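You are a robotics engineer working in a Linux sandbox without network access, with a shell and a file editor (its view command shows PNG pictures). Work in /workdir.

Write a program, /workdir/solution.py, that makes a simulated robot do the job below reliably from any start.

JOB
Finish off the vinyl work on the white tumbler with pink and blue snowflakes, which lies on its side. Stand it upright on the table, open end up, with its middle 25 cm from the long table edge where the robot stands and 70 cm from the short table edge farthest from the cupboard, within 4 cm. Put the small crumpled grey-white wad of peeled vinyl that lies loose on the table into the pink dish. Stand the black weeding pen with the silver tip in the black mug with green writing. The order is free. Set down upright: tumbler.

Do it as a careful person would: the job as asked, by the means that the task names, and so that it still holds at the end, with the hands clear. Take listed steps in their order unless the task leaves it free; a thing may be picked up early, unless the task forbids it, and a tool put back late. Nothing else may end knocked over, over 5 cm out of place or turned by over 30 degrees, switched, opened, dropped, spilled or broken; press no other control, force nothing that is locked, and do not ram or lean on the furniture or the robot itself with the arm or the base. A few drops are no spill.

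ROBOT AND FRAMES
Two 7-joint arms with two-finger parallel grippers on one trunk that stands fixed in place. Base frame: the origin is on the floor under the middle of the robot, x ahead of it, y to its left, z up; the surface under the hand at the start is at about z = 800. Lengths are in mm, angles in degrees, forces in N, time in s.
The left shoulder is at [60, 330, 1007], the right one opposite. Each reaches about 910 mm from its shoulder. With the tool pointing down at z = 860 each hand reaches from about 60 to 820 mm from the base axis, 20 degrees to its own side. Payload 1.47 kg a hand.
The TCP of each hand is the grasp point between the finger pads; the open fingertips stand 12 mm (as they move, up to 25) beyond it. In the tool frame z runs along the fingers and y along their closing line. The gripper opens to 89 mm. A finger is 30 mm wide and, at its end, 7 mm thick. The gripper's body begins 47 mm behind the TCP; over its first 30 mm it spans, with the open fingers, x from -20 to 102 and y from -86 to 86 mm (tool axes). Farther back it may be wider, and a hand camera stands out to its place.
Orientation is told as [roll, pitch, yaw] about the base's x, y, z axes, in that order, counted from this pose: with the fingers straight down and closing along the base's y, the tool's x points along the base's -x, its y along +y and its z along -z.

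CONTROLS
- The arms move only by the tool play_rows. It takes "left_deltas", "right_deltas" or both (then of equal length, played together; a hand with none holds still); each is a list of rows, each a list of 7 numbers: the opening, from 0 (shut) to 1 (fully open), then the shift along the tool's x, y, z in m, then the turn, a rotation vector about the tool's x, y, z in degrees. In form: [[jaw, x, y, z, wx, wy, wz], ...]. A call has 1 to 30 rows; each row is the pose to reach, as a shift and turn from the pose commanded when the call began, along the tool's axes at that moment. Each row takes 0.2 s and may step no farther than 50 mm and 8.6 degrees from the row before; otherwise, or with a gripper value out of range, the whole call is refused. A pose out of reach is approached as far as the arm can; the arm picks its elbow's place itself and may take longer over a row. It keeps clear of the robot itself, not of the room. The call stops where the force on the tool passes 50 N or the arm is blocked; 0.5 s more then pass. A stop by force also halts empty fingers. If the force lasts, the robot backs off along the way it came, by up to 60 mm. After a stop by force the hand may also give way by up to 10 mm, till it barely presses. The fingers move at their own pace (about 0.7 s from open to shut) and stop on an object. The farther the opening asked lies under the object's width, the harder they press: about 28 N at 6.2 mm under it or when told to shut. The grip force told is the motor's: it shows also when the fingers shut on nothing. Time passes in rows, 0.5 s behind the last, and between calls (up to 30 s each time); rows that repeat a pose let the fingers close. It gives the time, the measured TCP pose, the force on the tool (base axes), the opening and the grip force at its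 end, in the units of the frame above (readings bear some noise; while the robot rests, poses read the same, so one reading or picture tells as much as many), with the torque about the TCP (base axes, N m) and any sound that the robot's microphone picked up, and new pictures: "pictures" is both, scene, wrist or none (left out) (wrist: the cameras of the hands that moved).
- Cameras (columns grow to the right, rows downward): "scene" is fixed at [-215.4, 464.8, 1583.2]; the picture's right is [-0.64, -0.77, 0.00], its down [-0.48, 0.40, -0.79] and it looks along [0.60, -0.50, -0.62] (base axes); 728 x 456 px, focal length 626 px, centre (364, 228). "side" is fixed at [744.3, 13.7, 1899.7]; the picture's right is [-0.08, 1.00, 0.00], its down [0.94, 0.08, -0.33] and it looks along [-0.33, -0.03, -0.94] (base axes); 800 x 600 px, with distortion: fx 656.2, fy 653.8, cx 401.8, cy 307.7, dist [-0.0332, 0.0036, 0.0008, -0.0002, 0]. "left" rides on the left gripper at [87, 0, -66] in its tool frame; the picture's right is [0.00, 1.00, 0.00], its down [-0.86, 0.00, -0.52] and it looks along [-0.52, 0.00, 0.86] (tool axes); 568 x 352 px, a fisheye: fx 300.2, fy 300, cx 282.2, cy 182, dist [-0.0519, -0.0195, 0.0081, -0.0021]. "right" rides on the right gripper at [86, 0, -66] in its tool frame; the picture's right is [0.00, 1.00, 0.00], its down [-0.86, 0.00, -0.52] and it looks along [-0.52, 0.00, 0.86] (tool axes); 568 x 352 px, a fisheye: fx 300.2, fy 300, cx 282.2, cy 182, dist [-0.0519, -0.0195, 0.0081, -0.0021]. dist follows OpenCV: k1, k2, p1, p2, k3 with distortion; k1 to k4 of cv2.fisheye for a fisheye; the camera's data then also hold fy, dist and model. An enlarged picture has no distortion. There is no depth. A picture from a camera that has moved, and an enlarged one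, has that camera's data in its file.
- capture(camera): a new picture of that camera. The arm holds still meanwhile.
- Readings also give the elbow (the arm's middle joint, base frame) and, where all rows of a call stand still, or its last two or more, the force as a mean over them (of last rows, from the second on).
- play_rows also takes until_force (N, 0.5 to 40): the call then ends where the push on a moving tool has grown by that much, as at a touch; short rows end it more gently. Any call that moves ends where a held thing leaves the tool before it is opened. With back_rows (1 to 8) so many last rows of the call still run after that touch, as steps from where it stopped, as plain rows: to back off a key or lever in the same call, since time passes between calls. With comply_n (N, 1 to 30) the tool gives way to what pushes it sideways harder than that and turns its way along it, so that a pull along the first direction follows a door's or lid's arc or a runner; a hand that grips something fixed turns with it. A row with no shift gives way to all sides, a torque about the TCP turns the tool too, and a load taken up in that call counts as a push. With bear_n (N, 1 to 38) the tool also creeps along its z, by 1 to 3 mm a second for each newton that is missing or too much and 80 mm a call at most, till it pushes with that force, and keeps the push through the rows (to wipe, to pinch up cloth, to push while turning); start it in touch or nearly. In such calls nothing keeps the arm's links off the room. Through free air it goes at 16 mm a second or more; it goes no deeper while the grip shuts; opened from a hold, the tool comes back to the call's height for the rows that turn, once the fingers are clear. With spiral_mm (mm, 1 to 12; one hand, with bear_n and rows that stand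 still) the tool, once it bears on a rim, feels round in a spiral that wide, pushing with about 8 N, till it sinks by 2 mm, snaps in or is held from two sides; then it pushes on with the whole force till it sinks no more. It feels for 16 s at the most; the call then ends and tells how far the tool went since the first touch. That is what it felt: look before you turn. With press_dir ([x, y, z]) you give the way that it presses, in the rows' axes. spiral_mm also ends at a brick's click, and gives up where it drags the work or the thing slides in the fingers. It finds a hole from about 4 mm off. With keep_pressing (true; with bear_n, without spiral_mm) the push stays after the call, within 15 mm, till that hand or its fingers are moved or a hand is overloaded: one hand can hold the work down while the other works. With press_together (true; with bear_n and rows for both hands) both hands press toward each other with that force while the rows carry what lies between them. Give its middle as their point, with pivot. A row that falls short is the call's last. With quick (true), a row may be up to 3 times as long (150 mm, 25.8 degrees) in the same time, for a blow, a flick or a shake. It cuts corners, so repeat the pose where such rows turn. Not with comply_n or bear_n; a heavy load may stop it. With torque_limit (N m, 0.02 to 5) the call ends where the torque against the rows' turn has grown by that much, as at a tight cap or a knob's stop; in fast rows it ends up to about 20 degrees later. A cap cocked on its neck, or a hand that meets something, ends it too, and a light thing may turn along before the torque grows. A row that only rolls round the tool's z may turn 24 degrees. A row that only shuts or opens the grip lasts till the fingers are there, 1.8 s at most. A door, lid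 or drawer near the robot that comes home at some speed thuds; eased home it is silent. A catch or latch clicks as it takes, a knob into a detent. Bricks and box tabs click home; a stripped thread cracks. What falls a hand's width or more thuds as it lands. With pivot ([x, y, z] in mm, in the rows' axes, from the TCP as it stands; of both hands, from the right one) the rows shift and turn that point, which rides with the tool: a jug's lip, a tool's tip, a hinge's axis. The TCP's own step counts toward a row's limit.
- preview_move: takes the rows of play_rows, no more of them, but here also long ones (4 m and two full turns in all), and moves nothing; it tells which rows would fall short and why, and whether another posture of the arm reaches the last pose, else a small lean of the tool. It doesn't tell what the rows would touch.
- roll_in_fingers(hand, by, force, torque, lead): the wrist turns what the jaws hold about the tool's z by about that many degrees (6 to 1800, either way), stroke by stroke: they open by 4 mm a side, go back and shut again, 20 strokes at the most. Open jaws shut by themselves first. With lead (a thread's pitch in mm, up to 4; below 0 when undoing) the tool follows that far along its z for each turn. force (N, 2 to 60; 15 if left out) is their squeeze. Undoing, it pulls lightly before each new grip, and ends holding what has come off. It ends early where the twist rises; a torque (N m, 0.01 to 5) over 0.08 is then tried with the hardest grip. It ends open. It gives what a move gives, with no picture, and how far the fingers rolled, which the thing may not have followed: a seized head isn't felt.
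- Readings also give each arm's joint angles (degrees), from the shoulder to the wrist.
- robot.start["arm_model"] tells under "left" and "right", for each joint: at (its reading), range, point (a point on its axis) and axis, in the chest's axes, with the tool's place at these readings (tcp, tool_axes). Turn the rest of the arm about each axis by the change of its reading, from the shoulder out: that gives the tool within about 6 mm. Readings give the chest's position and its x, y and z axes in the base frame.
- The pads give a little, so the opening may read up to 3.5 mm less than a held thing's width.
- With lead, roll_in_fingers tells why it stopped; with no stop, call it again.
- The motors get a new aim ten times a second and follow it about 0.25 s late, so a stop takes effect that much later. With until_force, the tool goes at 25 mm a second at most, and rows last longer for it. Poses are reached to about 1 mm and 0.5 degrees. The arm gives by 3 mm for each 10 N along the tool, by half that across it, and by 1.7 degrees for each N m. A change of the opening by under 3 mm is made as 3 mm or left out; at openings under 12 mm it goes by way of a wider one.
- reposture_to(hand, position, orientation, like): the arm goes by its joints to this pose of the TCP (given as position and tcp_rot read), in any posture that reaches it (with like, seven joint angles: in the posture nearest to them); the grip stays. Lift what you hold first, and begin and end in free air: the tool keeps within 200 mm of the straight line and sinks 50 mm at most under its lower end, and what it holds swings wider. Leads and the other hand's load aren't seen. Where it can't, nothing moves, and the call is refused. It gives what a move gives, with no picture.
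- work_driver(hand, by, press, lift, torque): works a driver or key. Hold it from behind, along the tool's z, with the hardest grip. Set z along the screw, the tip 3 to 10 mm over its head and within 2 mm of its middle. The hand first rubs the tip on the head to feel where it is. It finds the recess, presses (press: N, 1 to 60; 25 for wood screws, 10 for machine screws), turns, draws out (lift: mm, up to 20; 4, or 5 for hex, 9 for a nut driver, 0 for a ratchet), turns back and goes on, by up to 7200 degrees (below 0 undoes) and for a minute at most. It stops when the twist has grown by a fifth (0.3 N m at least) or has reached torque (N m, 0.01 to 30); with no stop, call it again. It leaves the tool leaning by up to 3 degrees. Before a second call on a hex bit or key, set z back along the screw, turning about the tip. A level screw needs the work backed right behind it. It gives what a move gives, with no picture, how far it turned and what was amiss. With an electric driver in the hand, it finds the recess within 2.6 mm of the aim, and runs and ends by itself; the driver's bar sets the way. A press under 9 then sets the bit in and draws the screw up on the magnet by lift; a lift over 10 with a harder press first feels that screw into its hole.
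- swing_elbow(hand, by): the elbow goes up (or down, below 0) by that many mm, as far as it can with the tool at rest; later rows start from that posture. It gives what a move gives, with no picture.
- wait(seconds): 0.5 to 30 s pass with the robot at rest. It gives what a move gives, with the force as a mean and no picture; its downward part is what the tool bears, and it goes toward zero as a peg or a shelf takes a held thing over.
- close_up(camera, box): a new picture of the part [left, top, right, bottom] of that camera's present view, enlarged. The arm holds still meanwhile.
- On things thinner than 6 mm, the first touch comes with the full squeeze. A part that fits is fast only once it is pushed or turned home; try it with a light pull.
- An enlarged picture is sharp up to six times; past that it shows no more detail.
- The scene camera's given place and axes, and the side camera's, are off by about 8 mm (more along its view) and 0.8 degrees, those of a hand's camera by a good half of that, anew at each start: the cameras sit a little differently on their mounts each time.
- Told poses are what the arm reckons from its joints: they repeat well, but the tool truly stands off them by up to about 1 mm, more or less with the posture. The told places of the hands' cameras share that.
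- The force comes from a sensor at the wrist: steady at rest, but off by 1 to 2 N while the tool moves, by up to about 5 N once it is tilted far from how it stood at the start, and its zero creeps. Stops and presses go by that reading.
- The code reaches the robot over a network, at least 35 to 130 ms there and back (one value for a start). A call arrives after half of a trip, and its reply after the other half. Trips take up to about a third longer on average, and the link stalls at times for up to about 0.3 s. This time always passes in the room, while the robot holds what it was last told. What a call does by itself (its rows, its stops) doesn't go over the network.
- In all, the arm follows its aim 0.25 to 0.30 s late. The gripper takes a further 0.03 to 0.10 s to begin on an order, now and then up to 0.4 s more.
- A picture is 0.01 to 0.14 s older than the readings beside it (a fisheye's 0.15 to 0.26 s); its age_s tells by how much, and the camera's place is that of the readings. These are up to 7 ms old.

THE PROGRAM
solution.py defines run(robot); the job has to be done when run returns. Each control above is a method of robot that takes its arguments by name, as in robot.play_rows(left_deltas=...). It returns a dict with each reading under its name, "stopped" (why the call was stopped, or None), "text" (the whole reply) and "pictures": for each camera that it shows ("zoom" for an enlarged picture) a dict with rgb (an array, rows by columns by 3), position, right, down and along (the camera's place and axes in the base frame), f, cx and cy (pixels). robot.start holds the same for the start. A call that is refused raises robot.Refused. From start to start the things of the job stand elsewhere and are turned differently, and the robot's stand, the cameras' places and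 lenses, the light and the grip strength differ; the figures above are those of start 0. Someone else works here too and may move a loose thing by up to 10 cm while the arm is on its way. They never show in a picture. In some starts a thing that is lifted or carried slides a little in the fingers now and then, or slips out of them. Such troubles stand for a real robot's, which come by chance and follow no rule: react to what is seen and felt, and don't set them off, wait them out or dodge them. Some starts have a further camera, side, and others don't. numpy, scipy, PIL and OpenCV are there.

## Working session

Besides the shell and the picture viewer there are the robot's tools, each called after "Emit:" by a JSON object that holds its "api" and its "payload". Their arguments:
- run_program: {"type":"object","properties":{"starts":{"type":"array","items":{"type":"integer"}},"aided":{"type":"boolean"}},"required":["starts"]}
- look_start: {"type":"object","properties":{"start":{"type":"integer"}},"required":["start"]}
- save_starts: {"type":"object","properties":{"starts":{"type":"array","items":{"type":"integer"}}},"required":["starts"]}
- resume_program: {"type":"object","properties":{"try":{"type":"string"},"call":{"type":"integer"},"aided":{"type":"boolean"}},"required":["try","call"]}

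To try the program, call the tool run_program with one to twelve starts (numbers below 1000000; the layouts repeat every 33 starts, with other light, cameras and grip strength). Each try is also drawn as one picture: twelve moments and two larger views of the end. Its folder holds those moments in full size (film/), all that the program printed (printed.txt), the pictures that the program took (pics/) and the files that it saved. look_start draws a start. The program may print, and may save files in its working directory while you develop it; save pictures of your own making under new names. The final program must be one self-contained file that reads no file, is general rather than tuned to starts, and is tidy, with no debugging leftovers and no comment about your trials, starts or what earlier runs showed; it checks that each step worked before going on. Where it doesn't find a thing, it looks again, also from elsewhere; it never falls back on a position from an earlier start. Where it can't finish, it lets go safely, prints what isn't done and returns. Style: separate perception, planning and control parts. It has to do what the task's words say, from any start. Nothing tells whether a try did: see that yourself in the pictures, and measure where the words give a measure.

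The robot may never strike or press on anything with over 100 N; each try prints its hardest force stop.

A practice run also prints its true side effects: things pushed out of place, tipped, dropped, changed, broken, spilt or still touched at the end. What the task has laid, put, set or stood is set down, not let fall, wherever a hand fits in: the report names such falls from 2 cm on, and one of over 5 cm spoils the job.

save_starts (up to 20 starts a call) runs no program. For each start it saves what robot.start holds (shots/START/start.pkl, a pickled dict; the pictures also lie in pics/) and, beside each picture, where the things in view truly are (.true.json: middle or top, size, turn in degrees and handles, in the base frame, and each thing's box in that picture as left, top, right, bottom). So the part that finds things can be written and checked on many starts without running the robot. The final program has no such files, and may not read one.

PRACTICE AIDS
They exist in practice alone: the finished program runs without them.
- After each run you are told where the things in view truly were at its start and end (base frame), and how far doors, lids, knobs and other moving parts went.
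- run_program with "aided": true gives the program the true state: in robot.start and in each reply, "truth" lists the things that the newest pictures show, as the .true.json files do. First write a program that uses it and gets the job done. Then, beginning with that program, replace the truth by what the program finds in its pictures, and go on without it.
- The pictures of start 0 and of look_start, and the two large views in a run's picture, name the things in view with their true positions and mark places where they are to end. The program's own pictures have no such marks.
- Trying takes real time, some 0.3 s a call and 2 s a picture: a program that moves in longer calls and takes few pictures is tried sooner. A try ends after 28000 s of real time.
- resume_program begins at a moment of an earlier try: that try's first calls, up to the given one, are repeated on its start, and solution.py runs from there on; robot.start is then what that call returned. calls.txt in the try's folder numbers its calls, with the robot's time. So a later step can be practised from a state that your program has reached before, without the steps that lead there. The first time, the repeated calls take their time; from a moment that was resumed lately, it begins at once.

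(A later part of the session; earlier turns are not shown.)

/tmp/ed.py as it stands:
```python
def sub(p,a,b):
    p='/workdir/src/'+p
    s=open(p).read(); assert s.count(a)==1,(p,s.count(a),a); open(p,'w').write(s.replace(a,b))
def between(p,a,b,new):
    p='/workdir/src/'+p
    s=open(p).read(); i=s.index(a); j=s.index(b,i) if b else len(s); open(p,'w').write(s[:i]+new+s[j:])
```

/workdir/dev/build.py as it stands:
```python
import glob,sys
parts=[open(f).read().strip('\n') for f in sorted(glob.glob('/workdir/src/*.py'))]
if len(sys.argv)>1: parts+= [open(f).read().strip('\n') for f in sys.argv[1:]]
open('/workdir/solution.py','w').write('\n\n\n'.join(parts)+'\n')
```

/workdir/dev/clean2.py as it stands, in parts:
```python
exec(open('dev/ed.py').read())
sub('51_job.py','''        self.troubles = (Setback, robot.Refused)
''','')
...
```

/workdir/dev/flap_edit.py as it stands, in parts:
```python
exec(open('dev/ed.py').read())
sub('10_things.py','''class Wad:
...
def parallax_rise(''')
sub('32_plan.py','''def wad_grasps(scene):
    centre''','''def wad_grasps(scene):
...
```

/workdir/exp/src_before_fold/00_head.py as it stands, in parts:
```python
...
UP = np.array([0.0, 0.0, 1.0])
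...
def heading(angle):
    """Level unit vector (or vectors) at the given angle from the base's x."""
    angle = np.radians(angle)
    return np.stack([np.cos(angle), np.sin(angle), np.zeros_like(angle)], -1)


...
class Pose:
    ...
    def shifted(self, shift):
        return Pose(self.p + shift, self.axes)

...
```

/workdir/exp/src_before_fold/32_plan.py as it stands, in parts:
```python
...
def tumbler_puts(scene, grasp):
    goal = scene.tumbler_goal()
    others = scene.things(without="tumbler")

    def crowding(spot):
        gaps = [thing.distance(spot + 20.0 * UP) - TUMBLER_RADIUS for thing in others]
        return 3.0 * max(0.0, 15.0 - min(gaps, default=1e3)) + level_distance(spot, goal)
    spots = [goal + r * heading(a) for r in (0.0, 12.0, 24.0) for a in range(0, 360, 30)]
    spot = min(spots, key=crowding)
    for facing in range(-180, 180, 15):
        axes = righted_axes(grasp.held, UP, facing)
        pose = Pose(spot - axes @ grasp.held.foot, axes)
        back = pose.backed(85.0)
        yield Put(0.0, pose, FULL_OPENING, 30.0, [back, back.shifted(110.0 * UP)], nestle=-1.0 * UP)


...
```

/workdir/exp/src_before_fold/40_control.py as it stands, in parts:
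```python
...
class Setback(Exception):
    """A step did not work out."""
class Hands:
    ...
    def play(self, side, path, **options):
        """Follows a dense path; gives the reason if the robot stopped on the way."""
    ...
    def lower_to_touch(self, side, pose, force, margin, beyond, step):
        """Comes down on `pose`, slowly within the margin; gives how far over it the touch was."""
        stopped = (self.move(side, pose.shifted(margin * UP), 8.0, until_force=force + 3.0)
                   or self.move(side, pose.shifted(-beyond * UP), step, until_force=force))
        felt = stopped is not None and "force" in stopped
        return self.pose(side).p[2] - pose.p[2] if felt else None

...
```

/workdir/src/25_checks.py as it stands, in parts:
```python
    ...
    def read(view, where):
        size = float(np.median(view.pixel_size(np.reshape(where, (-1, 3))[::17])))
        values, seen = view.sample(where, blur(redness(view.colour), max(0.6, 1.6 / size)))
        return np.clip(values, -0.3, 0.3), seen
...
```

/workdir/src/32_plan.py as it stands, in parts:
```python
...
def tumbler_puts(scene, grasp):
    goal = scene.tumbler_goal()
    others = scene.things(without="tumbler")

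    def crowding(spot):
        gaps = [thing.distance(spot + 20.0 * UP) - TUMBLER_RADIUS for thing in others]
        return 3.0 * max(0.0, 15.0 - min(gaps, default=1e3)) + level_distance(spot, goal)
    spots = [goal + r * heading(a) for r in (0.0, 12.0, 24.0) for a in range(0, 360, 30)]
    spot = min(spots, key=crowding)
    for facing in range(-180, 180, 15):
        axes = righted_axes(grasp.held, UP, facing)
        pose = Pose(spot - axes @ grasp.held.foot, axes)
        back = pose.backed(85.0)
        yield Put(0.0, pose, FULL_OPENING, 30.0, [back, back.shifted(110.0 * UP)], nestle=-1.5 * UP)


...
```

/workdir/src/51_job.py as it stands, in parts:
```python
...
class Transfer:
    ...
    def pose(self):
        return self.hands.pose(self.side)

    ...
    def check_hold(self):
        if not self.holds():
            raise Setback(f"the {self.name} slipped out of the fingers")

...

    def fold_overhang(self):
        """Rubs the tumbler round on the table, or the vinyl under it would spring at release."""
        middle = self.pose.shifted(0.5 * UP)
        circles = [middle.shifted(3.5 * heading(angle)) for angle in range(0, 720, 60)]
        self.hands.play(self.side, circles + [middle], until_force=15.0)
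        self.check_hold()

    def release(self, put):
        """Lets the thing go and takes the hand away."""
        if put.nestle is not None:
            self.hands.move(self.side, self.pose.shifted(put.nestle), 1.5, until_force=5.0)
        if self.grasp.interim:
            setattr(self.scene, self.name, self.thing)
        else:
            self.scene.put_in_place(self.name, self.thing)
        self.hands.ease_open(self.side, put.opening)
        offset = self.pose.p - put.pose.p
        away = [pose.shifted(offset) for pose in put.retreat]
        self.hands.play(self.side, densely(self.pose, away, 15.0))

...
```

```bash
cd /workdir; python3 - <<'EOF'
exec(open('dev/ed.py').read())
between('51_job.py','    def fold_overhang(','    def release(','''    def fold_overhang(self):
        """Rubs the tumbler round on the table till it sinks no more.

        The vinyl that stands over its bottom would else prop it up, or spring at the release.
        """
        for _ in range(3):
            middle = self.pose.shifted(0.5 * UP)
            circles = [middle.shifted(3.5 * heading(angle)) for angle in range(0, 720, 60)]
            self.hands.play(self.side, circles + [middle], until_force=15.0)
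            height = self.hands.lower_to_touch(self.side, middle, 4.0, 0.0, 15.0, step=1.0)
            self.check_hold()
            if height is not None and height > -3.5:
                return
        raise Setback("the tumbler did not come to rest on the table")

''')
sub('32_plan.py','nestle=-1.5 * UP)','nestle=-1.0 * UP)')
EOF
awk '/===== wad/{p=1} /===== pen/{p=0} p' runs/048_start213/trace.txt | grep -E 'find_flap|^pick|SETBACK|find_wad|^confirm|VIEW.*take|^lower|play l [13] .* w (1|2|[0-9]\.)' | sed -E 's/ bler\[[^]]*\][-0-9\/]*//; s/ pen\[[^]]*\][-0-9\/]*//; s/ mug\[[^]]*\][-0-9\/]*//; s/stopped in row ([0-9]+).*/STOP \1/' | cut -c1-120 | head -64; grep -n "def find_flap" -A26 src/22_find.py
```

```text
find_wad -> [533.6  42.4 806.1]  
find_wad -> [534.1  39.4 806.1]  
find_flap -> -78.5  
pick wad -> (left Grasp P[533.6  42.4 826.9] x75 z0 t0 o38)  4.6s
VIEW 20 left take wad[534,43,806]-169/0 dish[488,-134,815]-85/0 wad[490,-149,811]-85/0
find_wad -> [534.1  44.4 806.1]  
confirm wad -> [0.5 2.  0. ]  
lower_to_touch left P[534.1  44.4 826.9] x75 z0 t0 -> -2.68  6.6s
  # 92 134.9 play l 1 [534.4, 44.6, 826.1] F [-0.3, -0.2, 0.0] w 22.8 0.1 
  # 93 136.3 play l 1 [534.4, 44.5, 826.1] F [-0.3, -0.1, 0.0] w 20.1 0.1 
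  # 94 137.4 play l 1 [534.5, 44.5, 826.2] F [-0.2, -0.1, 0.4] w 16.8 2.1 
  # 95 139.1 play l 1 [535.4, 43.9, 828.1] F [-0.7, 1.2, 5.1] w 14.9 15.7 
SETBACK Setback('the wad began to roll between the fingers')
find_wad -> [534.6  40.3 806.1]  
find_wad -> [531.1  42.3 806.1]  
find_flap -> -74.2  
pick wad -> (left Grasp P[534.6  40.3 826.9] x-0 z0 t0 o38)  3.4s
VIEW 27 left take wad[535,42,806]-163/0 dish[488,-134,815]-85/0 wad[490,-149,811]-85/0
find_wad -> [535.6  40.3 806.1]  
confirm wad -> [1. 0. 0.]  
lower_to_touch left P[535.6  40.3 826.9] x-0 z0 t0 -> -2.68  4.4s
  # 123 178.6 play l 1 [535.7, 39.6, 826.2] F [-0.5, -0.3, -0.1] w 22.8 0.2 
  # 124 179.4 play l 1 [535.7, 39.6, 826.1] F [-0.5, -0.1, -0.1] w 20.1 0.0 
  # 125 180.8 play l 1 [535.6, 39.6, 826.1] F [-0.6, -0.2, -0.1] w 15.8 0.0 
  # 126 181.9 play l 1 [536.1, 39.6, 828.2] F [-1.1, 1.0, 2.6] w 13.5 27.6 STOP 1
SETBACK Setback('the fingers did not close on the wad')
find_wad -> [535.7  38.8 806.1]  
find_wad -> [532.7  39.3 806.1]  
find_flap -> -70.1  
pick wad -> (left Grasp P[535.7  38.8 826.9] x-105 z0 t0 o38)  3.7s
VIEW 34 left take wad[536,40,806]-160/0 dish[488,-134,815]-85/0 wad[490,-149,811]-85/0
find_wad -> [534.7  37.3 806.1]  
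confirm wad -> [-1.  -1.5  0. ]  
lower_to_touch left P[534.7  37.3 826.9] x-105 z0 t0 -> -2.48  5.0s
  # 156 224.2 play l 1 [535.1, 37.2, 826.2] F [-0.5, -0.5, 0.0] w 22.8 0.1 
  # 157 225.7 play l 1 [535.1, 37.3, 826.2] F [-0.5, -0.5, 0.0] w 19.5 0.1 
  # 158 226.8 play l 1 [535.7, 37.1, 828.3] F [-0.6, -0.4, -0.1] w 18.8 0.0 STOP 1
SETBACK Setback('the wad began to roll between the fingers')
find_wad -> [536.2  37.7 806.1]  
find_wad -> [532.7  39.7 806.1]  
find_flap -> -72.5  
pick wad -> (right Grasp P[536.2  37.7 826.9] x-0 z0 t0 o38)  2.3s
VIEW 41 right take wad[537,39,806]-163/0 dish[488,-134,815]-85/0 wad[490,-149,811]-85/0
find_wad -> [537.7  38.2 806.1]  
confirm wad -> [1.5 0.5 0. ]  
lower_to_touch right P[537.7  38.2 826.9] x-0 z0 t0 -> -2.58  5.4s
lower_to_touch right P[ 487.1 -120.1  832.4] x-90 z0 t0 -> None  5.9s
196:def find_flap(view, wad, scene):
197-    grid, z = Grid.around(wad.centre, 22.0, 0.5), wad.centre[2]
198-    colour, seen = view.map(grid, z)
199-    seen &= bare_table(view, grid, z, scene, "wad")
200-    red, green, _ = np.moveaxis(blur(colour, 1.5), -1, 0)
201-    pink = (red - green) / (green + 0.3)
202-    radius = level_distances(grid.points(z), wad.centre)
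203-    fringe = seen & (radius > 4.0) & (radius < 13.0)
204-    if not fringe.any():
205-        return None
206-    outward = (grid.points(z) - wad.centre)[fringe] / radius[fringe, None]
207-    toward = ramp(pink[fringe] - np.median(pink[seen]), 0.05, 0.15) @ outward * grid.step ** 2
208-    return bearing(toward) if np.linalg.norm(toward) > 4.0 else None
209-
210-
211-def parallax_rise(first, first_place, second, second_place):
212-    """How far over their level a thing stands that two views put at these places."""
213-    def slope(view, place):
214-        return (place - view.position)[:2] / (view.position - place)[2]
215-    spread = slope(second, second_place) - slope(first, first_place)
216-    return float((second_place - first_place)[:2] @ spread / (spread @ spread + 1e-3))
217-
218-
219-def find_wad_under_rim(view, scene):
220-    """The wad in the shade beside the dish's foot."""
221-    z, centre = scene.table_z + WAD_HEIGHT / 2, scene.dish.centre
222-    grid = Grid.around(centre, DISH_RADIUS + 30.0, 0.5)
```

```bash
cd /workdir; python3 dev/build.py; python3 dev/lint.py; python3 dev/build.py exp/spy.py
```

```text
attrs never read set()
long [] trailing [] blank3 0
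```

Emit:
{"api": "run_program", "payload": {"starts": [215,216,217,219,220,222,223,224,226,227,229,230], "aided": true}}

```text
start 215: the program ran to its end; ended at 437 s after 310 calls; force stops 1, the hardest at 50 N; side effects: none; picture: runs/049_start215/film.png
truly, at the start (base frame, mm): snowflake tumbler middle [638.0, 163.0, 837.0], turned -112.0 degrees; craft table top [630.0, 150.0, 800.0], turned -90.0 degrees; vinyl wad middle [277.0, 204.0, 806.0], turned -47.0 degrees; scrap dish middle [416.0, 33.0, 815.0], turned 46.0 degrees; weeding pen middle [248.0, 9.0, 807.0], turned -90.0 degrees; steel mug middle [469.0, -137.0, 844.0], turned 86.0 degrees; vinyl overhang middle [542.0, 201.0, 836.0], its own corners [[538.0, 202.0, 800.0], [538.0, 202.0, 800.0], [546.0, 199.0, 800.0], [546.0, 199.0, 800.0]], 39% lying open; resin ball middle [502.0, 479.0, 823.0], turned -90.0 degrees; weeding pen button middle [315.0, 10.0, 806.0], slid to -0.0 (shut 0.0, open 5.0); vinyl wad middle [426.0, 44.0, 811.0], turned 46.0 degrees; eye bolt middle [550.0, 484.0, 808.0], turned 100.0 degrees; resin ball middle [620.0, 473.0, 826.0], turned -90.0 degrees
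truly, at the end (base frame, mm): snowflake tumbler middle [429.0, 301.0, 903.0], turned -16.0 degrees; craft table top [630.0, 150.0, 800.0], turned -90.0 degrees; vinyl wad middle [408.0, 21.0, 810.0], turned -63.0 degrees; scrap dish middle [416.0, 33.0, 815.0], turned 46.0 degrees; weeding pen middle [487.0, -139.0, 876.0], turned -73.0 degrees; steel mug middle [474.0, -137.0, 844.0], turned 85.0 degrees; epoxy cup middle [485.0, 650.0, 831.0], turned -90.0 degrees; resin ball middle [502.0, 479.0, 823.0], turned -90.0 degrees; short vinyl strip middle [411.0, 331.0, 872.0], its own corners [[394.0, 314.0, 817.0], [428.0, 338.0, 929.0], [433.0, 338.0, 927.0], [397.0, 319.0, 815.0]], 26% lying open; microfibre cloth middle [543.0, -608.0, 803.0], its own corners [[466.0, -533.0, 803.0], [470.0, -680.0, 805.0], [617.0, -680.0, 804.0], [613.0, -533.0, 803.0]], 100% lying open; long vinyl strip middle [460.0, 319.0, 876.0], its own corners [[468.0, 302.0, 925.0], [449.0, 332.0, 814.0], [444.0, 335.0, 816.0], [468.0, 308.0, 926.0]], 34% lying open; eye bolt middle [550.0, 484.0, 808.0], turned 100.0 degrees; paint brush middle [545.0, -480.0, 804.0], turned -2.0 degrees; vinyl squeegee middle [490.0, -401.0, 805.0], turned -82.0 degrees; epoxy brush middle [465.0, 840.0, 804.0], turned -87.0 degrees; heat gun switch middle [639.0, 735.0, 857.0], turned to -12.0 degrees (shut -12.0, open 12.0)
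truly, parts that move: weeding pen button slides from 0 (shut) to 5 (open) mm: -0 at the start, -0 to -0 on the way, -0 at the end; UV lamp key slides from 0 (shut) to 2 (open) mm: -0 at the start, -0 to -0 on the way, -0 at the end; heat gun switch turns from -12 (shut) to 12 (open) degrees: -12 at the start, -12 to -12 on the way, -12 at the end; kitchen scale tare button slides from 0 (shut) to 2 (open) mm: -0 at the start, -0 to -0 on the way, -0 at the end
Setback: the fingers did not close on the wad
Setback: the wad began to roll between the fingers
Done: put the wad of vinyl into the pink dish
Done: stand the weeding pen in the black mug
Done: stand the tumbler upright at its place

start 216: the program ran to its end; ended at 508 s after 377 calls; force stops 0; side effects: none; picture: runs/049_start216/film.png
truly, at the start (base frame, mm): snowflake tumbler middle [638.0, 113.0, 837.0], turned -112.0 degrees; craft table top [630.0, 100.0, 800.0], turned -90.0 degrees; vinyl wad middle [492.0, -61.0, 806.0], turned -145.0 degrees; scrap dish middle [424.0, -178.0, 815.0], turned -60.0 degrees; weeding pen middle [248.0, -41.0, 807.0], turned -90.0 degrees; steel mug middle [241.0, -259.0, 844.0], turned -114.0 degrees; vinyl overhang middle [542.0, 151.0, 836.0], its own corners [[537.0, 152.0, 800.0], [538.0, 152.0, 800.0], [546.0, 149.0, 800.0], [546.0, 149.0, 800.0]], 39% lying open; weeding pen button middle [315.0, -40.0, 806.0], slid to -0.0 (shut 0.0, open 5.0); vinyl wad middle [432.0, -191.0, 811.0], turned -60.0 degrees; tumbler cradle middle [545.0, -320.0, 821.0], turned -90.0 degrees
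truly, at the end (base frame, mm): snowflake tumbler middle [429.0, 249.0, 903.0], turned -33.0 degrees; craft table top [630.0, 100.0, 800.0], turned -90.0 degrees; vinyl wad middle [417.0, -170.0, 810.0], turned -166.0 degrees; scrap dish middle [424.0, -178.0, 815.0], turned -60.0 degrees; weeding pen middle [231.0, -281.0, 873.0], turned -104.0 degrees; steel mug middle [241.0, -259.0, 844.0], turned -114.0 degrees; epoxy cup middle [485.0, 600.0, 831.0], turned -90.0 degrees; weeding pen button middle [216.0, -291.0, 938.0], slid to -0.0 (shut 0.0, open 5.0); resin ball middle [502.0, 429.0, 823.0], turned -90.0 degrees; paint brush middle [545.0, -530.0, 804.0], turned -2.0 degrees; microfibre cloth middle [543.0, -658.0, 803.0], its own corners [[466.0, -583.0, 803.0], [470.0, -730.0, 805.0], [617.0, -730.0, 804.0], [613.0, -583.0, 803.0]], 100% lying open; vinyl squeegee middle [490.0, -451.0, 805.0], turned -82.0 degrees; epoxy brush middle [465.0, 790.0, 804.0], turned -87.0 degrees; heat gun switch middle [639.0, 685.0, 857.0], turned to -12.0 degrees (shut -12.0, open 12.0); eye bolt middle [550.0, 434.0, 808.0], turned 100.0 degrees; heat gun middle [613.0, 685.0, 827.0], turned -90.0 degrees
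truly, parts that move: weeding pen button slides from 0 (shut) to 5 (open) mm: -0 at the start, -0 to -0 on the way, -0 at the end; UV lamp key slides from 0 (shut) to 2 (open) mm: -0 at the start, -0 to -0 on the way, -0 at the end; heat gun switch turns from -12 (shut) to 12 (open) degrees: -12 at the start, -12 to -12 on the way, -12 at the end; kitchen scale tare button slides from 0 (shut) to 2 (open) mm: -0 at the start, -0 to -0 on the way, -0 at the end; UV lamp tray slides from 0 (shut) to 85 (open) mm: 0 at the start, 0 to 0 on the way, 0 at the end
Setback: the fingers did not close on the pen
Setback: the tumbler slipped out of the fingers
Done: put the wad of vinyl into the pink dish
Done: stand the weeding pen in the black mug
Done: stand the tumbler upright at its place

start 217: the program ran to its end; ended at 665 s after 522 calls; force stops 0; side effects: none; picture: runs/049_start217/film.png
truly, at the start (base frame, mm): snowflake tumbler middle [638.0, 63.0, 837.0], turned -112.0 degrees; craft table top [630.0, 50.0, 800.0], turned -90.0 degrees; vinyl wad middle [349.0, 10.0, 806.0], turned 124.0 degrees; scrap dish middle [520.0, -216.0, 815.0], turned 129.0 degrees; weeding pen middle [248.0, -91.0, 807.0], turned -90.0 degrees; steel mug middle [236.0, -374.0, 844.0], turned -126.0 degrees; vinyl wad middle [510.0, -205.0, 811.0], turned 129.0 degrees; vinyl overhang middle [542.0, 101.0, 836.0], its own corners [[537.0, 102.0, 800.0], [538.0, 102.0, 800.0], [546.0, 99.0, 800.0], [546.0, 99.0, 800.0]], 39% lying open; tumbler cradle middle [545.0, -370.0, 821.0], turned -90.0 degrees
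truly, at the end (base frame, mm): snowflake tumbler middle [431.0, 201.0, 903.0], turned -1.0 degrees; craft table top [630.0, 50.0, 800.0], turned -90.0 degrees; vinyl wad middle [536.0, -239.0, 810.0], turned 17.0 degrees; scrap dish middle [520.0, -216.0, 815.0], turned 129.0 degrees; weeding pen middle [225.0, -406.0, 875.0], turned -97.0 degrees; steel mug middle [235.0, -375.0, 844.0], turned -127.0 degrees; weeding pen button middle [218.0, -416.0, 941.0], slid to -0.0 (shut 0.0, open 5.0); epoxy cup middle [485.0, 550.0, 831.0], turned -90.0 degrees; vinyl squeegee middle [490.0, -501.0, 805.0], turned -82.0 degrees; epoxy brush middle [465.0, 740.0, 804.0], turned -87.0 degrees; paint brush middle [545.0, -580.0, 804.0], turned -2.0 degrees; microfibre cloth middle [543.0, -708.0, 803.0], its own corners [[466.0, -633.0, 803.0], [470.0, -780.0, 805.0], [617.0, -780.0, 804.0], [613.0, -633.0, 803.0]], 100% lying open; heat gun switch middle [639.0, 635.0, 857.0], turned to -12.0 degrees (shut -12.0, open 12.0); resin ball middle [502.0, 379.0, 823.0], turned -90.0 degrees; heat gun middle [613.0, 635.0, 827.0], turned -90.0 degrees; eye bolt middle [550.0, 384.0, 808.0], turned 100.0 degrees
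truly, parts that move: heat gun switch turns from -12 (shut) to 12 (open) degrees: -12 at the start, -12 to -12 on the way, -12 at the end; weeding pen button slides from 0 (shut) to 5 (open) mm: -0 at the start, -0 to -0 on the way, -0 at the end; kitchen scale tare button slides from 0 (shut) to 2 (open) mm: -0 at the start, -0 to -0 on the way, -0 at the end
Setback: the wad slipped out of the fingers
Setback: the wad began to roll between the fingers
Setback: the pen slipped out of the fingers
Setback: the tumbler slipped out of the fingers
Setback: the tumbler slipped out of the fingers
Setback: the tumbler slipped out of the fingers
Done: put the wad of vinyl into the pink dish
Done: stand the weeding pen in the black mug
Done: stand the tumbler upright at its place

start 219: the program ran to its end; ended at 381 s after 287 calls; force stops 0; side effects: none; picture: runs/049_start219/film.png
truly, at the start (base frame, mm): snowflake tumbler middle [638.0, 113.0, 837.0], turned -112.0 degrees; craft table top [630.0, 100.0, 800.0], turned -90.0 degrees; vinyl wad middle [377.0, 70.0, 806.0], turned 173.0 degrees; scrap dish middle [545.0, -89.0, 815.0], turned -8.0 degrees; weeding pen middle [248.0, -41.0, 807.0], turned -90.0 degrees; steel mug middle [222.0, -196.0, 844.0], turned -18.0 degrees; vinyl overhang middle [542.0, 151.0, 836.0], its own corners [[537.0, 152.0, 800.0], [538.0, 152.0, 800.0], [546.0, 149.0, 800.0], [546.0, 149.0, 800.0]], 39% lying open; vinyl wad middle [560.0, -91.0, 811.0], turned -8.0 degrees; tumbler cradle middle [545.0, -320.0, 821.0], turned -90.0 degrees; resin ball middle [502.0, 429.0, 823.0], turned -90.0 degrees
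truly, at the end (base frame, mm): snowflake tumbler middle [431.0, 256.0, 903.0], turned -7.0 degrees; craft table top [630.0, 100.0, 800.0], turned -90.0 degrees; vinyl wad middle [530.0, -88.0, 810.0], turned -125.0 degrees; scrap dish middle [545.0, -89.0, 815.0], turned -8.0 degrees; weeding pen middle [242.0, -208.0, 875.0], turned -121.0 degrees; steel mug middle [224.0, -198.0, 844.0], turned -19.0 degrees; epoxy cup middle [485.0, 600.0, 831.0], turned -90.0 degrees; resin ball middle [502.0, 429.0, 823.0], turned -90.0 degrees; paint brush middle [545.0, -530.0, 804.0], turned -2.0 degrees; microfibre cloth middle [543.0, -658.0, 803.0], its own corners [[466.0, -583.0, 803.0], [470.0, -730.0, 805.0], [617.0, -730.0, 804.0], [613.0, -583.0, 803.0]], 100% lying open; vinyl squeegee middle [490.0, -451.0, 805.0], turned -82.0 degrees; epoxy brush middle [465.0, 790.0, 804.0], turned -87.0 degrees; heat gun switch middle [639.0, 685.0, 857.0], turned to -12.0 degrees (shut -12.0, open 12.0); eye bolt middle [550.0, 434.0, 808.0], turned 100.0 degrees; heat gun middle [613.0, 685.0, 827.0], turned -90.0 degrees; long vinyl strip middle [458.0, 279.0, 875.0], its own corners [[469.0, 264.0, 924.0], [446.0, 290.0, 813.0], [441.0, 292.0, 815.0], [468.0, 270.0, 925.0]], 33% lying open
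truly, parts that move: UV lamp key slides from 0 (shut) to 2 (open) mm: -0 at the start, -0 to -0 on the way, -0 at the end; heat gun switch turns from -12 (shut) to 12 (open) degrees: -12 at the start, -12 to -12 on the way, -12 at the end; weeding pen button slides from 0 (shut) to 5 (open) mm: -0 at the start, -0 to -0 on the way, -0 at the end; kitchen scale tare button slides from 0 (shut) to 2 (open) mm: -0 at the start, -0 to -0 on the way, -0 at the end
Done: put the wad of vinyl into the pink dish
Done: stand the weeding pen in the black mug
Done: stand the tumbler upright at its place

start 220: the program ran to its end; ended at 330 s after 222 calls; force stops 0; side effects: none; picture: runs/049_start220/film.png
truly, at the start (base frame, mm): snowflake tumbler middle [638.0, 63.0, 837.0], turned -112.0 degrees; craft table top [630.0, 50.0, 800.0], turned -90.0 degrees; vinyl wad middle [370.0, -71.0, 806.0], turned -116.0 degrees; scrap dish middle [565.0, -109.0, 815.0], turned -121.0 degrees; weeding pen middle [248.0, -91.0, 807.0], turned -90.0 degrees; steel mug middle [323.0, -293.0, 844.0], turned -4.0 degrees; weeding pen button middle [315.0, -90.0, 806.0], slid to -0.0 (shut 0.0, open 5.0); vinyl overhang middle [542.0, 101.0, 836.0], its own corners [[537.0, 102.0, 800.0], [538.0, 102.0, 800.0], [546.0, 99.0, 800.0], [546.0, 99.0, 800.0]], 39% lying open; vinyl wad middle [558.0, -122.0, 811.0], turned -121.0 degrees; short vinyl strip middle [619.0, 98.0, 814.0], its own corners [[572.0, 129.0, 834.0], [666.0, 64.0, 802.0], [663.0, 60.0, 800.0], [569.0, 129.0, 829.0]], 100% lying open; tumbler cradle middle [545.0, -370.0, 821.0], turned -90.0 degrees
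truly, at the end (base frame, mm): snowflake tumbler middle [429.0, 202.0, 903.0], turned -15.0 degrees; craft table top [630.0, 50.0, 800.0], turned -90.0 degrees; vinyl wad middle [571.0, -97.0, 810.0], turned -66.0 degrees; scrap dish middle [565.0, -109.0, 815.0], turned -121.0 degrees; weeding pen middle [296.0, -293.0, 876.0], turned 151.0 degrees; steel mug middle [320.0, -295.0, 844.0], turned -3.0 degrees; epoxy cup middle [485.0, 550.0, 831.0], turned -90.0 degrees; weeding pen button middle [285.0, -300.0, 942.0], slid to -0.0 (shut 0.0, open 5.0); epoxy brush middle [465.0, 740.0, 804.0], turned -87.0 degrees; vinyl squeegee middle [490.0, -501.0, 805.0], turned -82.0 degrees; paint brush middle [545.0, -580.0, 804.0], turned -2.0 degrees; microfibre cloth middle [543.0, -708.0, 803.0], its own corners [[466.0, -633.0, 803.0], [470.0, -780.0, 805.0], [617.0, -780.0, 804.0], [613.0, -633.0, 803.0]], 100% lying open; heat gun switch middle [639.0, 635.0, 857.0], turned to -12.0 degrees (shut -12.0, open 12.0); resin ball middle [502.0, 379.0, 823.0], turned -90.0 degrees; heat gun middle [613.0, 635.0, 827.0], turned -90.0 degrees; eye bolt middle [550.0, 384.0, 808.0], turned 100.0 degrees
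truly, parts that move: weeding pen button slides from 0 (shut) to 5 (open) mm: -0 at the start, -0 to -0 on the way, -0 at the end; heat gun switch turns from -12 (shut) to 12 (open) degrees: -12 at the start, -12 to -12 on the way, -12 at the end; kitchen scale tare button slides from 0 (shut) to 2 (open) mm: -0 at the start, -0 to -0 on the way, -0 at the end
Done: put the wad of vinyl into the pink dish
Done: stand the weeding pen in the black mug
Done: stand the tumbler upright at its place

start 222: the program ran to its end; ended at 397 s after 278 calls; force stops 0; side effects: none; picture: runs/049_start222/film.png
truly, at the start (base frame, mm): snowflake tumbler middle [638.0, 113.0, 837.0], turned -112.0 degrees; craft table top [630.0, 100.0, 800.0], turned -90.0 degrees; vinyl wad middle [279.0, 255.0, 806.0], turned 153.0 degrees; scrap dish middle [573.0, -74.0, 815.0], turned -137.0 degrees; weeding pen middle [248.0, -41.0, 807.0], turned -90.0 degrees; steel mug middle [336.0, -250.0, 844.0], turned -168.0 degrees; vinyl wad middle [562.0, -84.0, 811.0], turned -137.0 degrees; vinyl overhang middle [542.0, 151.0, 836.0], its own corners [[537.0, 152.0, 800.0], [538.0, 152.0, 800.0], [546.0, 149.0, 800.0], [546.0, 149.0, 800.0]], 39% lying open; tumbler cradle middle [545.0, -320.0, 821.0], turned -90.0 degrees
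truly, at the end (base frame, mm): snowflake tumbler middle [431.0, 251.0, 903.0], turned 20.0 degrees; craft table top [630.0, 100.0, 800.0], turned -90.0 degrees; vinyl wad middle [577.0, -66.0, 810.0], turned 114.0 degrees; scrap dish middle [573.0, -74.0, 815.0], turned -137.0 degrees; weeding pen middle [345.0, -298.0, 876.0], turned -144.0 degrees; steel mug middle [337.0, -253.0, 844.0], turned -169.0 degrees; epoxy cup middle [485.0, 600.0, 831.0], turned -90.0 degrees; weeding pen button middle [349.0, -311.0, 941.0], slid to -0.0 (shut 0.0, open 5.0); resin ball middle [502.0, 429.0, 823.0], turned -90.0 degrees; paint brush middle [545.0, -530.0, 804.0], turned -2.0 degrees; microfibre cloth middle [543.0, -658.0, 803.0], its own corners [[466.0, -583.0, 803.0], [470.0, -730.0, 805.0], [617.0, -730.0, 804.0], [613.0, -583.0, 803.0]], 100% lying open; vinyl squeegee middle [490.0, -451.0, 805.0], turned -82.0 degrees; epoxy brush middle [465.0, 790.0, 804.0], turned -87.0 degrees; heat gun switch middle [639.0, 685.0, 857.0], turned to -12.0 degrees (shut -12.0, open 12.0); eye bolt middle [550.0, 434.0, 808.0], turned 100.0 degrees; long vinyl strip middle [445.0, 284.0, 876.0], its own corners [[461.0, 276.0, 925.0], [429.0, 287.0, 814.0], [424.0, 286.0, 816.0], [458.0, 281.0, 926.0]], 30% lying open
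truly, parts that move: UV lamp key slides from 0 (shut) to 2 (open) mm: -0 at the start, -0 to -0 on the way, -0 at the end; heat gun switch turns from -12 (shut) to 12 (open) degrees: -12 at the start, -12 to -12 on the way, -12 at the end; weeding pen button slides from 0 (shut) to 5 (open) mm: -0 at the start, -0 to -0 on the way, -0 at the end; kitchen scale tare button slides from 0 (shut) to 2 (open) mm: -0 at the start, -0 to -0 on the way, -0 at the end
Setback: the wad slipped out of the fingers
Done: put the wad of vinyl into the pink dish
Done: stand the weeding pen in the black mug
Done: stand the tumbler upright at its place

start 223: the program ran to its end; ended at 494 s after 366 calls; force stops 0; side effects: none; picture: runs/049_start223/film.png
truly, at the start (base frame, mm): snowflake tumbler middle [688.0, 163.0, 837.0], turned -112.0 degrees; craft table top [680.0, 150.0, 800.0], turned -90.0 degrees; vinyl wad middle [414.0, 91.0, 806.0], turned 38.0 degrees; scrap dish middle [525.0, -121.0, 815.0], turned -130.0 degrees; weeding pen middle [298.0, 9.0, 807.0], turned -90.0 degrees; steel mug middle [346.0, -230.0, 844.0], turned -2.0 degrees; vinyl overhang middle [592.0, 201.0, 836.0], its own corners [[588.0, 202.0, 800.0], [588.0, 202.0, 800.0], [596.0, 199.0, 800.0], [596.0, 199.0, 800.0]], 39% lying open; weeding pen button middle [365.0, 10.0, 806.0], slid to -0.0 (shut 0.0, open 5.0); resin ball middle [552.0, 479.0, 823.0], turned -90.0 degrees; vinyl wad middle [516.0, -133.0, 811.0], turned -130.0 degrees; eye bolt middle [600.0, 484.0, 808.0], turned 100.0 degrees
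truly, at the end (base frame, mm): snowflake tumbler middle [480.0, 299.0, 903.0], turned 43.0 degrees; craft table top [680.0, 150.0, 800.0], turned -90.0 degrees; vinyl wad middle [531.0, -114.0, 810.0], turned 105.0 degrees; scrap dish middle [525.0, -121.0, 815.0], turned -130.0 degrees; weeding pen middle [338.0, -219.0, 861.0], turned 163.0 degrees; steel mug middle [342.0, -234.0, 844.0], turned 0.0 degrees; epoxy cup middle [535.0, 650.0, 831.0], turned -90.0 degrees; resin ball middle [552.0, 479.0, 823.0], turned -90.0 degrees; weeding pen button middle [308.0, -255.0, 910.0], slid to -0.0 (shut 0.0, open 5.0); short vinyl strip middle [445.0, 297.0, 872.0], its own corners [[452.0, 274.0, 817.0], [447.0, 315.0, 929.0], [449.0, 319.0, 927.0], [449.0, 279.0, 815.0]], 24% lying open; microfibre cloth middle [593.0, -608.0, 803.0], its own corners [[516.0, -533.0, 803.0], [520.0, -680.0, 805.0], [667.0, -680.0, 804.0], [663.0, -533.0, 803.0]], 100% lying open; paint brush middle [595.0, -480.0, 804.0], turned -2.0 degrees; eye bolt middle [600.0, 484.0, 808.0], turned 100.0 degrees; vinyl squeegee middle [540.0, -401.0, 805.0], turned -82.0 degrees; epoxy brush middle [515.0, 840.0, 804.0], turned -87.0 degrees
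truly, parts that move: weeding pen button slides from 0 (shut) to 5 (open) mm: -0 at the start, -0 to -0 on the way, -0 at the end; UV lamp key slides from 0 (shut) to 2 (open) mm: -0 at the start, -0 to -0 on the way, -0 at the end; heat gun switch turns from -12 (shut) to 12 (open) degrees: -12 at the start, -12 to -12 on the way, -12 at the end; kitchen scale tare button slides from 0 (shut) to 2 (open) mm: -0 at the start, -0 to -0 on the way, -0 at the end; UV lamp tray slides from 0 (shut) to 85 (open) mm: 0 at the start, 0 to 0 on the way, 0 at the end
Setback: the pen slipped out of the fingers
Setback: the tumbler slipped out of the fingers
Setback: the tumbler slipped out of the fingers
Done: put the wad of vinyl into the pink dish
Done: stand the weeding pen in the black mug
Done: stand the tumbler upright at its place

start 224: the program ran to its end; ended at 309 s after 217 calls; force stops 0; side effects: none; picture: runs/049_start224/film.png
truly, at the start (base frame, mm): snowflake tumbler middle [638.0, 163.0, 837.0], turned -112.0 degrees; craft table top [630.0, 150.0, 800.0], turned -90.0 degrees; vinyl wad middle [309.0, -84.0, 806.0], turned 150.0 degrees; scrap dish middle [388.0, 96.0, 815.0], turned -2.0 degrees; weeding pen middle [248.0, 9.0, 807.0], turned -90.0 degrees; steel mug middle [298.0, -232.0, 844.0], turned -165.0 degrees; vinyl wad middle [403.0, 96.0, 811.0], turned -2.0 degrees; vinyl overhang middle [542.0, 201.0, 836.0], its own corners [[538.0, 202.0, 800.0], [538.0, 202.0, 800.0], [546.0, 199.0, 800.0], [546.0, 199.0, 800.0]], 39% lying open; tumbler cradle middle [545.0, -270.0, 821.0], turned -90.0 degrees
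truly, at the end (base frame, mm): snowflake tumbler middle [430.0, 296.0, 903.0], turned 2.0 degrees; craft table top [630.0, 150.0, 800.0], turned -90.0 degrees; vinyl wad middle [372.0, 94.0, 810.0], turned 53.0 degrees; scrap dish middle [388.0, 96.0, 815.0], turned -2.0 degrees; weeding pen middle [308.0, -280.0, 875.0], turned -134.0 degrees; steel mug middle [299.0, -235.0, 844.0], turned -166.0 degrees; epoxy cup middle [485.0, 650.0, 831.0], turned -90.0 degrees; weeding pen button middle [312.0, -293.0, 941.0], slid to -0.0 (shut 0.0, open 5.0); resin ball middle [502.0, 479.0, 823.0], turned -90.0 degrees; microfibre cloth middle [543.0, -608.0, 803.0], its own corners [[466.0, -533.0, 803.0], [470.0, -680.0, 805.0], [617.0, -680.0, 804.0], [613.0, -533.0, 803.0]], 100% lying open; eye bolt middle [550.0, 484.0, 808.0], turned 100.0 degrees; paint brush middle [545.0, -480.0, 804.0], turned -2.0 degrees; vinyl squeegee middle [490.0, -401.0, 805.0], turned -82.0 degrees; epoxy brush middle [465.0, 840.0, 804.0], turned -87.0 degrees; heat gun switch middle [639.0, 735.0, 857.0], turned to -12.0 degrees (shut -12.0, open 12.0); resin ball middle [620.0, 473.0, 826.0], turned -90.0 degrees
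truly, parts that move: weeding pen button slides from 0 (shut) to 5 (open) mm: -0 at the start, -0 to -0 on the way, -0 at the end; UV lamp key slides from 0 (shut) to 2 (open) mm: -0 at the start, -0 to -0 on the way, -0 at the end; heat gun switch turns from -12 (shut) to 12 (open) degrees: -12 at the start, -12 to -12 on the way, -12 at the end; kitchen scale tare button slides from 0 (shut) to 2 (open) mm: -0 at the start, -0 to -0 on the way, -0 at the end
Done: put the wad of vinyl into the pink dish
Done: stand the weeding pen in the black mug
Done: stand the tumbler upright at its place

start 226: the program ran to its end; ended at 367 s after 273 calls; force stops 0; side effects: none; picture: runs/049_start226/film.png
truly, at the start (base frame, mm): snowflake tumbler middle [638.0, 113.0, 837.0], turned -112.0 degrees; craft table top [630.0, 100.0, 800.0], turned -90.0 degrees; vinyl wad middle [202.0, 65.0, 806.0], turned 166.0 degrees; scrap dish middle [437.0, -41.0, 815.0], turned 129.0 degrees; weeding pen middle [248.0, -41.0, 807.0], turned -90.0 degrees; steel mug middle [235.0, -292.0, 844.0], turned 28.0 degrees; vinyl overhang middle [542.0, 151.0, 836.0], its own corners [[537.0, 152.0, 800.0], [538.0, 152.0, 800.0], [546.0, 149.0, 800.0], [546.0, 149.0, 800.0]], 39% lying open; vinyl wad middle [427.0, -30.0, 811.0], turned 129.0 degrees; long vinyl strip middle [603.0, 99.0, 812.0], its own corners [[644.0, 70.0, 826.0], [550.0, 135.0, 802.0], [554.0, 139.0, 801.0], [645.0, 71.0, 821.0]], 100% lying open
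truly, at the end (base frame, mm): snowflake tumbler middle [430.0, 252.0, 903.0], turned 0.0 degrees; craft table top [630.0, 100.0, 800.0], turned -90.0 degrees; vinyl wad middle [441.0, -47.0, 810.0], turned 172.0 degrees; scrap dish middle [437.0, -41.0, 815.0], turned 129.0 degrees; weeding pen middle [223.0, -308.0, 875.0], turned -148.0 degrees; steel mug middle [234.0, -295.0, 844.0], turned 29.0 degrees; epoxy cup middle [485.0, 600.0, 831.0], turned -90.0 degrees; weeding pen button middle [224.0, -327.0, 939.0], slid to -0.0 (shut 0.0, open 5.0); resin ball middle [502.0, 429.0, 823.0], turned -90.0 degrees; paint brush middle [545.0, -530.0, 804.0], turned -2.0 degrees; microfibre cloth middle [543.0, -658.0, 803.0], its own corners [[466.0, -583.0, 803.0], [470.0, -730.0, 805.0], [617.0, -730.0, 804.0], [613.0, -583.0, 803.0]], 100% lying open; vinyl squeegee middle [490.0, -451.0, 805.0], turned -82.0 degrees; epoxy brush middle [465.0, 790.0, 804.0], turned -87.0 degrees; heat gun switch middle [639.0, 685.0, 857.0], turned to -12.0 degrees (shut -12.0, open 12.0); eye bolt middle [550.0, 434.0, 808.0], turned 100.0 degrees; heat gun middle [613.0, 685.0, 827.0], turned -90.0 degrees
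truly, parts that move: UV lamp key slides from 0 (shut) to 2 (open) mm: -0 at the start, -0 to -0 on the way, -0 at the end; heat gun switch turns from -12 (shut) to 12 (open) degrees: -12 at the start, -12 to -12 on the way, -12 at the end; weeding pen button slides from 0 (shut) to 5 (open) mm: -0 at the start, -0 to -0 on the way, -0 at the end; kitchen scale tare button slides from 0 (shut) to 2 (open) mm: -0 at the start, -0 to -0 on the way, -0 at the end; UV lamp tray slides from 0 (shut) to 85 (open) mm: 0 at the start, 0 to 0 on the way, 0 at the end
Done: put the wad of vinyl into the pink dish
Done: stand the weeding pen in the black mug
Done: stand the tumbler upright at its place

start 227: the program ran to its end; ended at 324 s after 233 calls; force stops 0; side effects: none; picture: runs/049_start227/film.png
truly, at the start (base frame, mm): snowflake tumbler middle [638.0, 63.0, 837.0], turned -112.0 degrees; craft table top [630.0, 50.0, 800.0], turned -90.0 degrees; vinyl wad middle [504.0, -34.0, 806.0], turned -165.0 degrees; scrap dish middle [390.0, 14.0, 815.0], turned 119.0 degrees; weeding pen middle [248.0, -91.0, 807.0], turned -90.0 degrees; steel mug middle [349.0, -305.0, 844.0], turned 74.0 degrees; vinyl overhang middle [542.0, 101.0, 836.0], its own corners [[537.0, 102.0, 800.0], [538.0, 102.0, 800.0], [546.0, 99.0, 800.0], [546.0, 99.0, 800.0]], 39% lying open; vinyl wad middle [382.0, 27.0, 811.0], turned 119.0 degrees; tumbler cradle middle [545.0, -370.0, 821.0], turned -90.0 degrees
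truly, at the end (base frame, mm): snowflake tumbler middle [430.0, 202.0, 903.0], turned -10.0 degrees; craft table top [630.0, 50.0, 800.0], turned -90.0 degrees; vinyl wad middle [392.0, 7.0, 810.0], turned 157.0 degrees; scrap dish middle [390.0, 14.0, 815.0], turned 119.0 degrees; weeding pen middle [334.0, -308.0, 861.0], turned -101.0 degrees; steel mug middle [350.0, -306.0, 844.0], turned 75.0 degrees; epoxy cup middle [485.0, 550.0, 831.0], turned -90.0 degrees; weeding pen button middle [367.0, -339.0, 910.0], slid to -0.0 (shut 0.0, open 5.0); vinyl squeegee middle [490.0, -501.0, 805.0], turned -82.0 degrees; epoxy brush middle [465.0, 740.0, 804.0], turned -87.0 degrees; paint brush middle [545.0, -580.0, 804.0], turned -2.0 degrees; microfibre cloth middle [543.0, -708.0, 803.0], its own corners [[466.0, -633.0, 803.0], [470.0, -780.0, 805.0], [617.0, -780.0, 804.0], [613.0, -633.0, 803.0]], 100% lying open; heat gun switch middle [639.0, 635.0, 857.0], turned to -12.0 degrees (shut -12.0, open 12.0); resin ball middle [502.0, 379.0, 823.0], turned -90.0 degrees; heat gun middle [613.0, 635.0, 827.0], turned -90.0 degrees; eye bolt middle [550.0, 384.0, 808.0], turned 100.0 degrees
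truly, parts that move: heat gun switch turns from -12 (shut) to 12 (open) degrees: -12 at the start, -12 to -12 on the way, -12 at the end; weeding pen button slides from 0 (shut) to 5 (open) mm: -0 at the start, -0 to -0 on the way, -0 at the end
Done: put the wad of vinyl into the pink dish
Done: stand the weeding pen in the black mug
Done: stand the tumbler upright at its place

start 229: the program ran to its end; ended at 485 s after 349 calls; force stops 1, the hardest at 50 N; side effects: none; picture: runs/049_start229/film.png
truly, at the start (base frame, mm): snowflake tumbler middle [688.0, 163.0, 837.0], turned -112.0 degrees; craft table top [680.0, 150.0, 800.0], turned -90.0 degrees; vinyl wad middle [409.0, 62.0, 806.0], turned 12.0 degrees; scrap dish middle [588.0, -124.0, 815.0], turned 169.0 degrees; weeding pen middle [298.0, 9.0, 807.0], turned -90.0 degrees; steel mug middle [409.0, -244.0, 844.0], turned 16.0 degrees; vinyl wad middle [573.0, -121.0, 811.0], turned 169.0 degrees; vinyl overhang middle [592.0, 201.0, 836.0], its own corners [[588.0, 202.0, 800.0], [588.0, 202.0, 800.0], [596.0, 199.0, 800.0], [596.0, 199.0, 800.0]], 39% lying open; tumbler cradle middle [595.0, -270.0, 821.0], turned -90.0 degrees
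truly, at the end (base frame, mm): snowflake tumbler middle [481.0, 300.0, 903.0], turned -12.0 degrees; craft table top [680.0, 150.0, 800.0], turned -90.0 degrees; vinyl wad middle [597.0, -125.0, 810.0], turned 21.0 degrees; scrap dish middle [588.0, -124.0, 815.0], turned 169.0 degrees; weeding pen middle [433.0, -239.0, 876.0], turned -77.0 degrees; steel mug middle [411.0, -244.0, 844.0], turned 16.0 degrees; epoxy cup middle [535.0, 650.0, 831.0], turned -90.0 degrees; resin ball middle [552.0, 479.0, 823.0], turned -90.0 degrees; long vinyl strip middle [510.0, 320.0, 876.0], its own corners [[520.0, 305.0, 924.0], [498.0, 332.0, 813.0], [494.0, 334.0, 815.0], [519.0, 310.0, 925.0]], 32% lying open; microfibre cloth middle [593.0, -608.0, 803.0], its own corners [[516.0, -533.0, 803.0], [520.0, -680.0, 805.0], [667.0, -680.0, 804.0], [663.0, -533.0, 803.0]], 100% lying open; weeding pen button middle [447.0, -241.0, 941.0], slid to -0.0 (shut 0.0, open 5.0); eye bolt middle [600.0, 484.0, 808.0], turned 100.0 degrees; paint brush middle [595.0, -480.0, 804.0], turned -2.0 degrees; vinyl squeegee middle [540.0, -401.0, 805.0], turned -82.0 degrees; epoxy brush middle [515.0, 840.0, 804.0], turned -87.0 degrees
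truly, parts that move: weeding pen button slides from 0 (shut) to 5 (open) mm: -0 at the start, -0 to -0 on the way, -0 at the end; UV lamp key slides from 0 (shut) to 2 (open) mm: -0 at the start, -0 to -0 on the way, -0 at the end; heat gun switch turns from -12 (shut) to 12 (open) degrees: -12 at the start, -12 to -12 on the way, -12 at the end; kitchen scale tare button slides from 0 (shut) to 2 (open) mm: -0 at the start, -0 to -0 on the way, -0 at the end
Setback: the wad began to roll between the fingers
Setback: the fingers did not close on the wad
Setback: the wad began to roll between the fingers
Setback: the fingers did not close on the wad
Done: put the wad of vinyl into the pink dish
Done: stand the weeding pen in the black mug
Done: stand the tumbler upright at its place

start 230: the program ran to its end; ended at 335 s after 222 calls; force stops 0; side effects: none; picture: runs/049_start230/film.png
truly, at the start (base frame, mm): snowflake tumbler middle [688.0, 63.0, 837.0], turned -112.0 degrees; craft table top [680.0, 50.0, 800.0], turned -90.0 degrees; vinyl wad middle [414.0, 76.0, 806.0], turned -128.0 degrees; scrap dish middle [484.0, -41.0, 815.0], turned -34.0 degrees; weeding pen middle [298.0, -91.0, 807.0], turned -90.0 degrees; steel mug middle [405.0, -328.0, 844.0], turned 52.0 degrees; vinyl wad middle [496.0, -49.0, 811.0], turned -34.0 degrees; vinyl overhang middle [592.0, 101.0, 836.0], its own corners [[587.0, 102.0, 800.0], [588.0, 102.0, 800.0], [596.0, 99.0, 800.0], [596.0, 99.0, 800.0]], 39% lying open; tumbler cradle middle [595.0, -370.0, 821.0], turned -90.0 degrees
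truly, at the end (base frame, mm): snowflake tumbler middle [479.0, 198.0, 903.0], turned -30.0 degrees; craft table top [680.0, 50.0, 800.0], turned -90.0 degrees; vinyl wad middle [471.0, -34.0, 810.0], turned -135.0 degrees; scrap dish middle [484.0, -41.0, 815.0], turned -34.0 degrees; weeding pen middle [369.0, -340.0, 874.0], turned 165.0 degrees; steel mug middle [400.0, -331.0, 844.0], turned 54.0 degrees; weeding pen button middle [353.0, -356.0, 937.0], slid to -0.0 (shut 0.0, open 5.0); epoxy cup middle [535.0, 550.0, 831.0], turned -90.0 degrees; epoxy brush middle [515.0, 740.0, 804.0], turned -87.0 degrees; vinyl squeegee middle [540.0, -501.0, 805.0], turned -82.0 degrees; paint brush middle [595.0, -580.0, 804.0], turned -2.0 degrees; microfibre cloth middle [593.0, -708.0, 803.0], its own corners [[516.0, -633.0, 803.0], [520.0, -780.0, 805.0], [667.0, -780.0, 804.0], [663.0, -633.0, 803.0]], 100% lying open; resin ball middle [552.0, 379.0, 823.0], turned -90.0 degrees
truly, parts that move: heat gun switch turns from -12 (shut) to 12 (open) degrees: -12 at the start, -12 to -12 on the way, -12 at the end; weeding pen button slides from 0 (shut) to 5 (open) mm: -0 at the start, -0 to -0 on the way, -0 at the end; kitchen scale tare button slides from 0 (shut) to 2 (open) mm: -0 at the start, -0 to -0 on the way, -0 at the end; UV lamp key slides from 0 (shut) to 2 (open) mm: -0 at the start, -0 to -0 on the way, -0 at the end
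Done: put the wad of vinyl into the pink dish
Done: stand the weeding pen in the black mug
Done: stand the tumbler upright at its place
```

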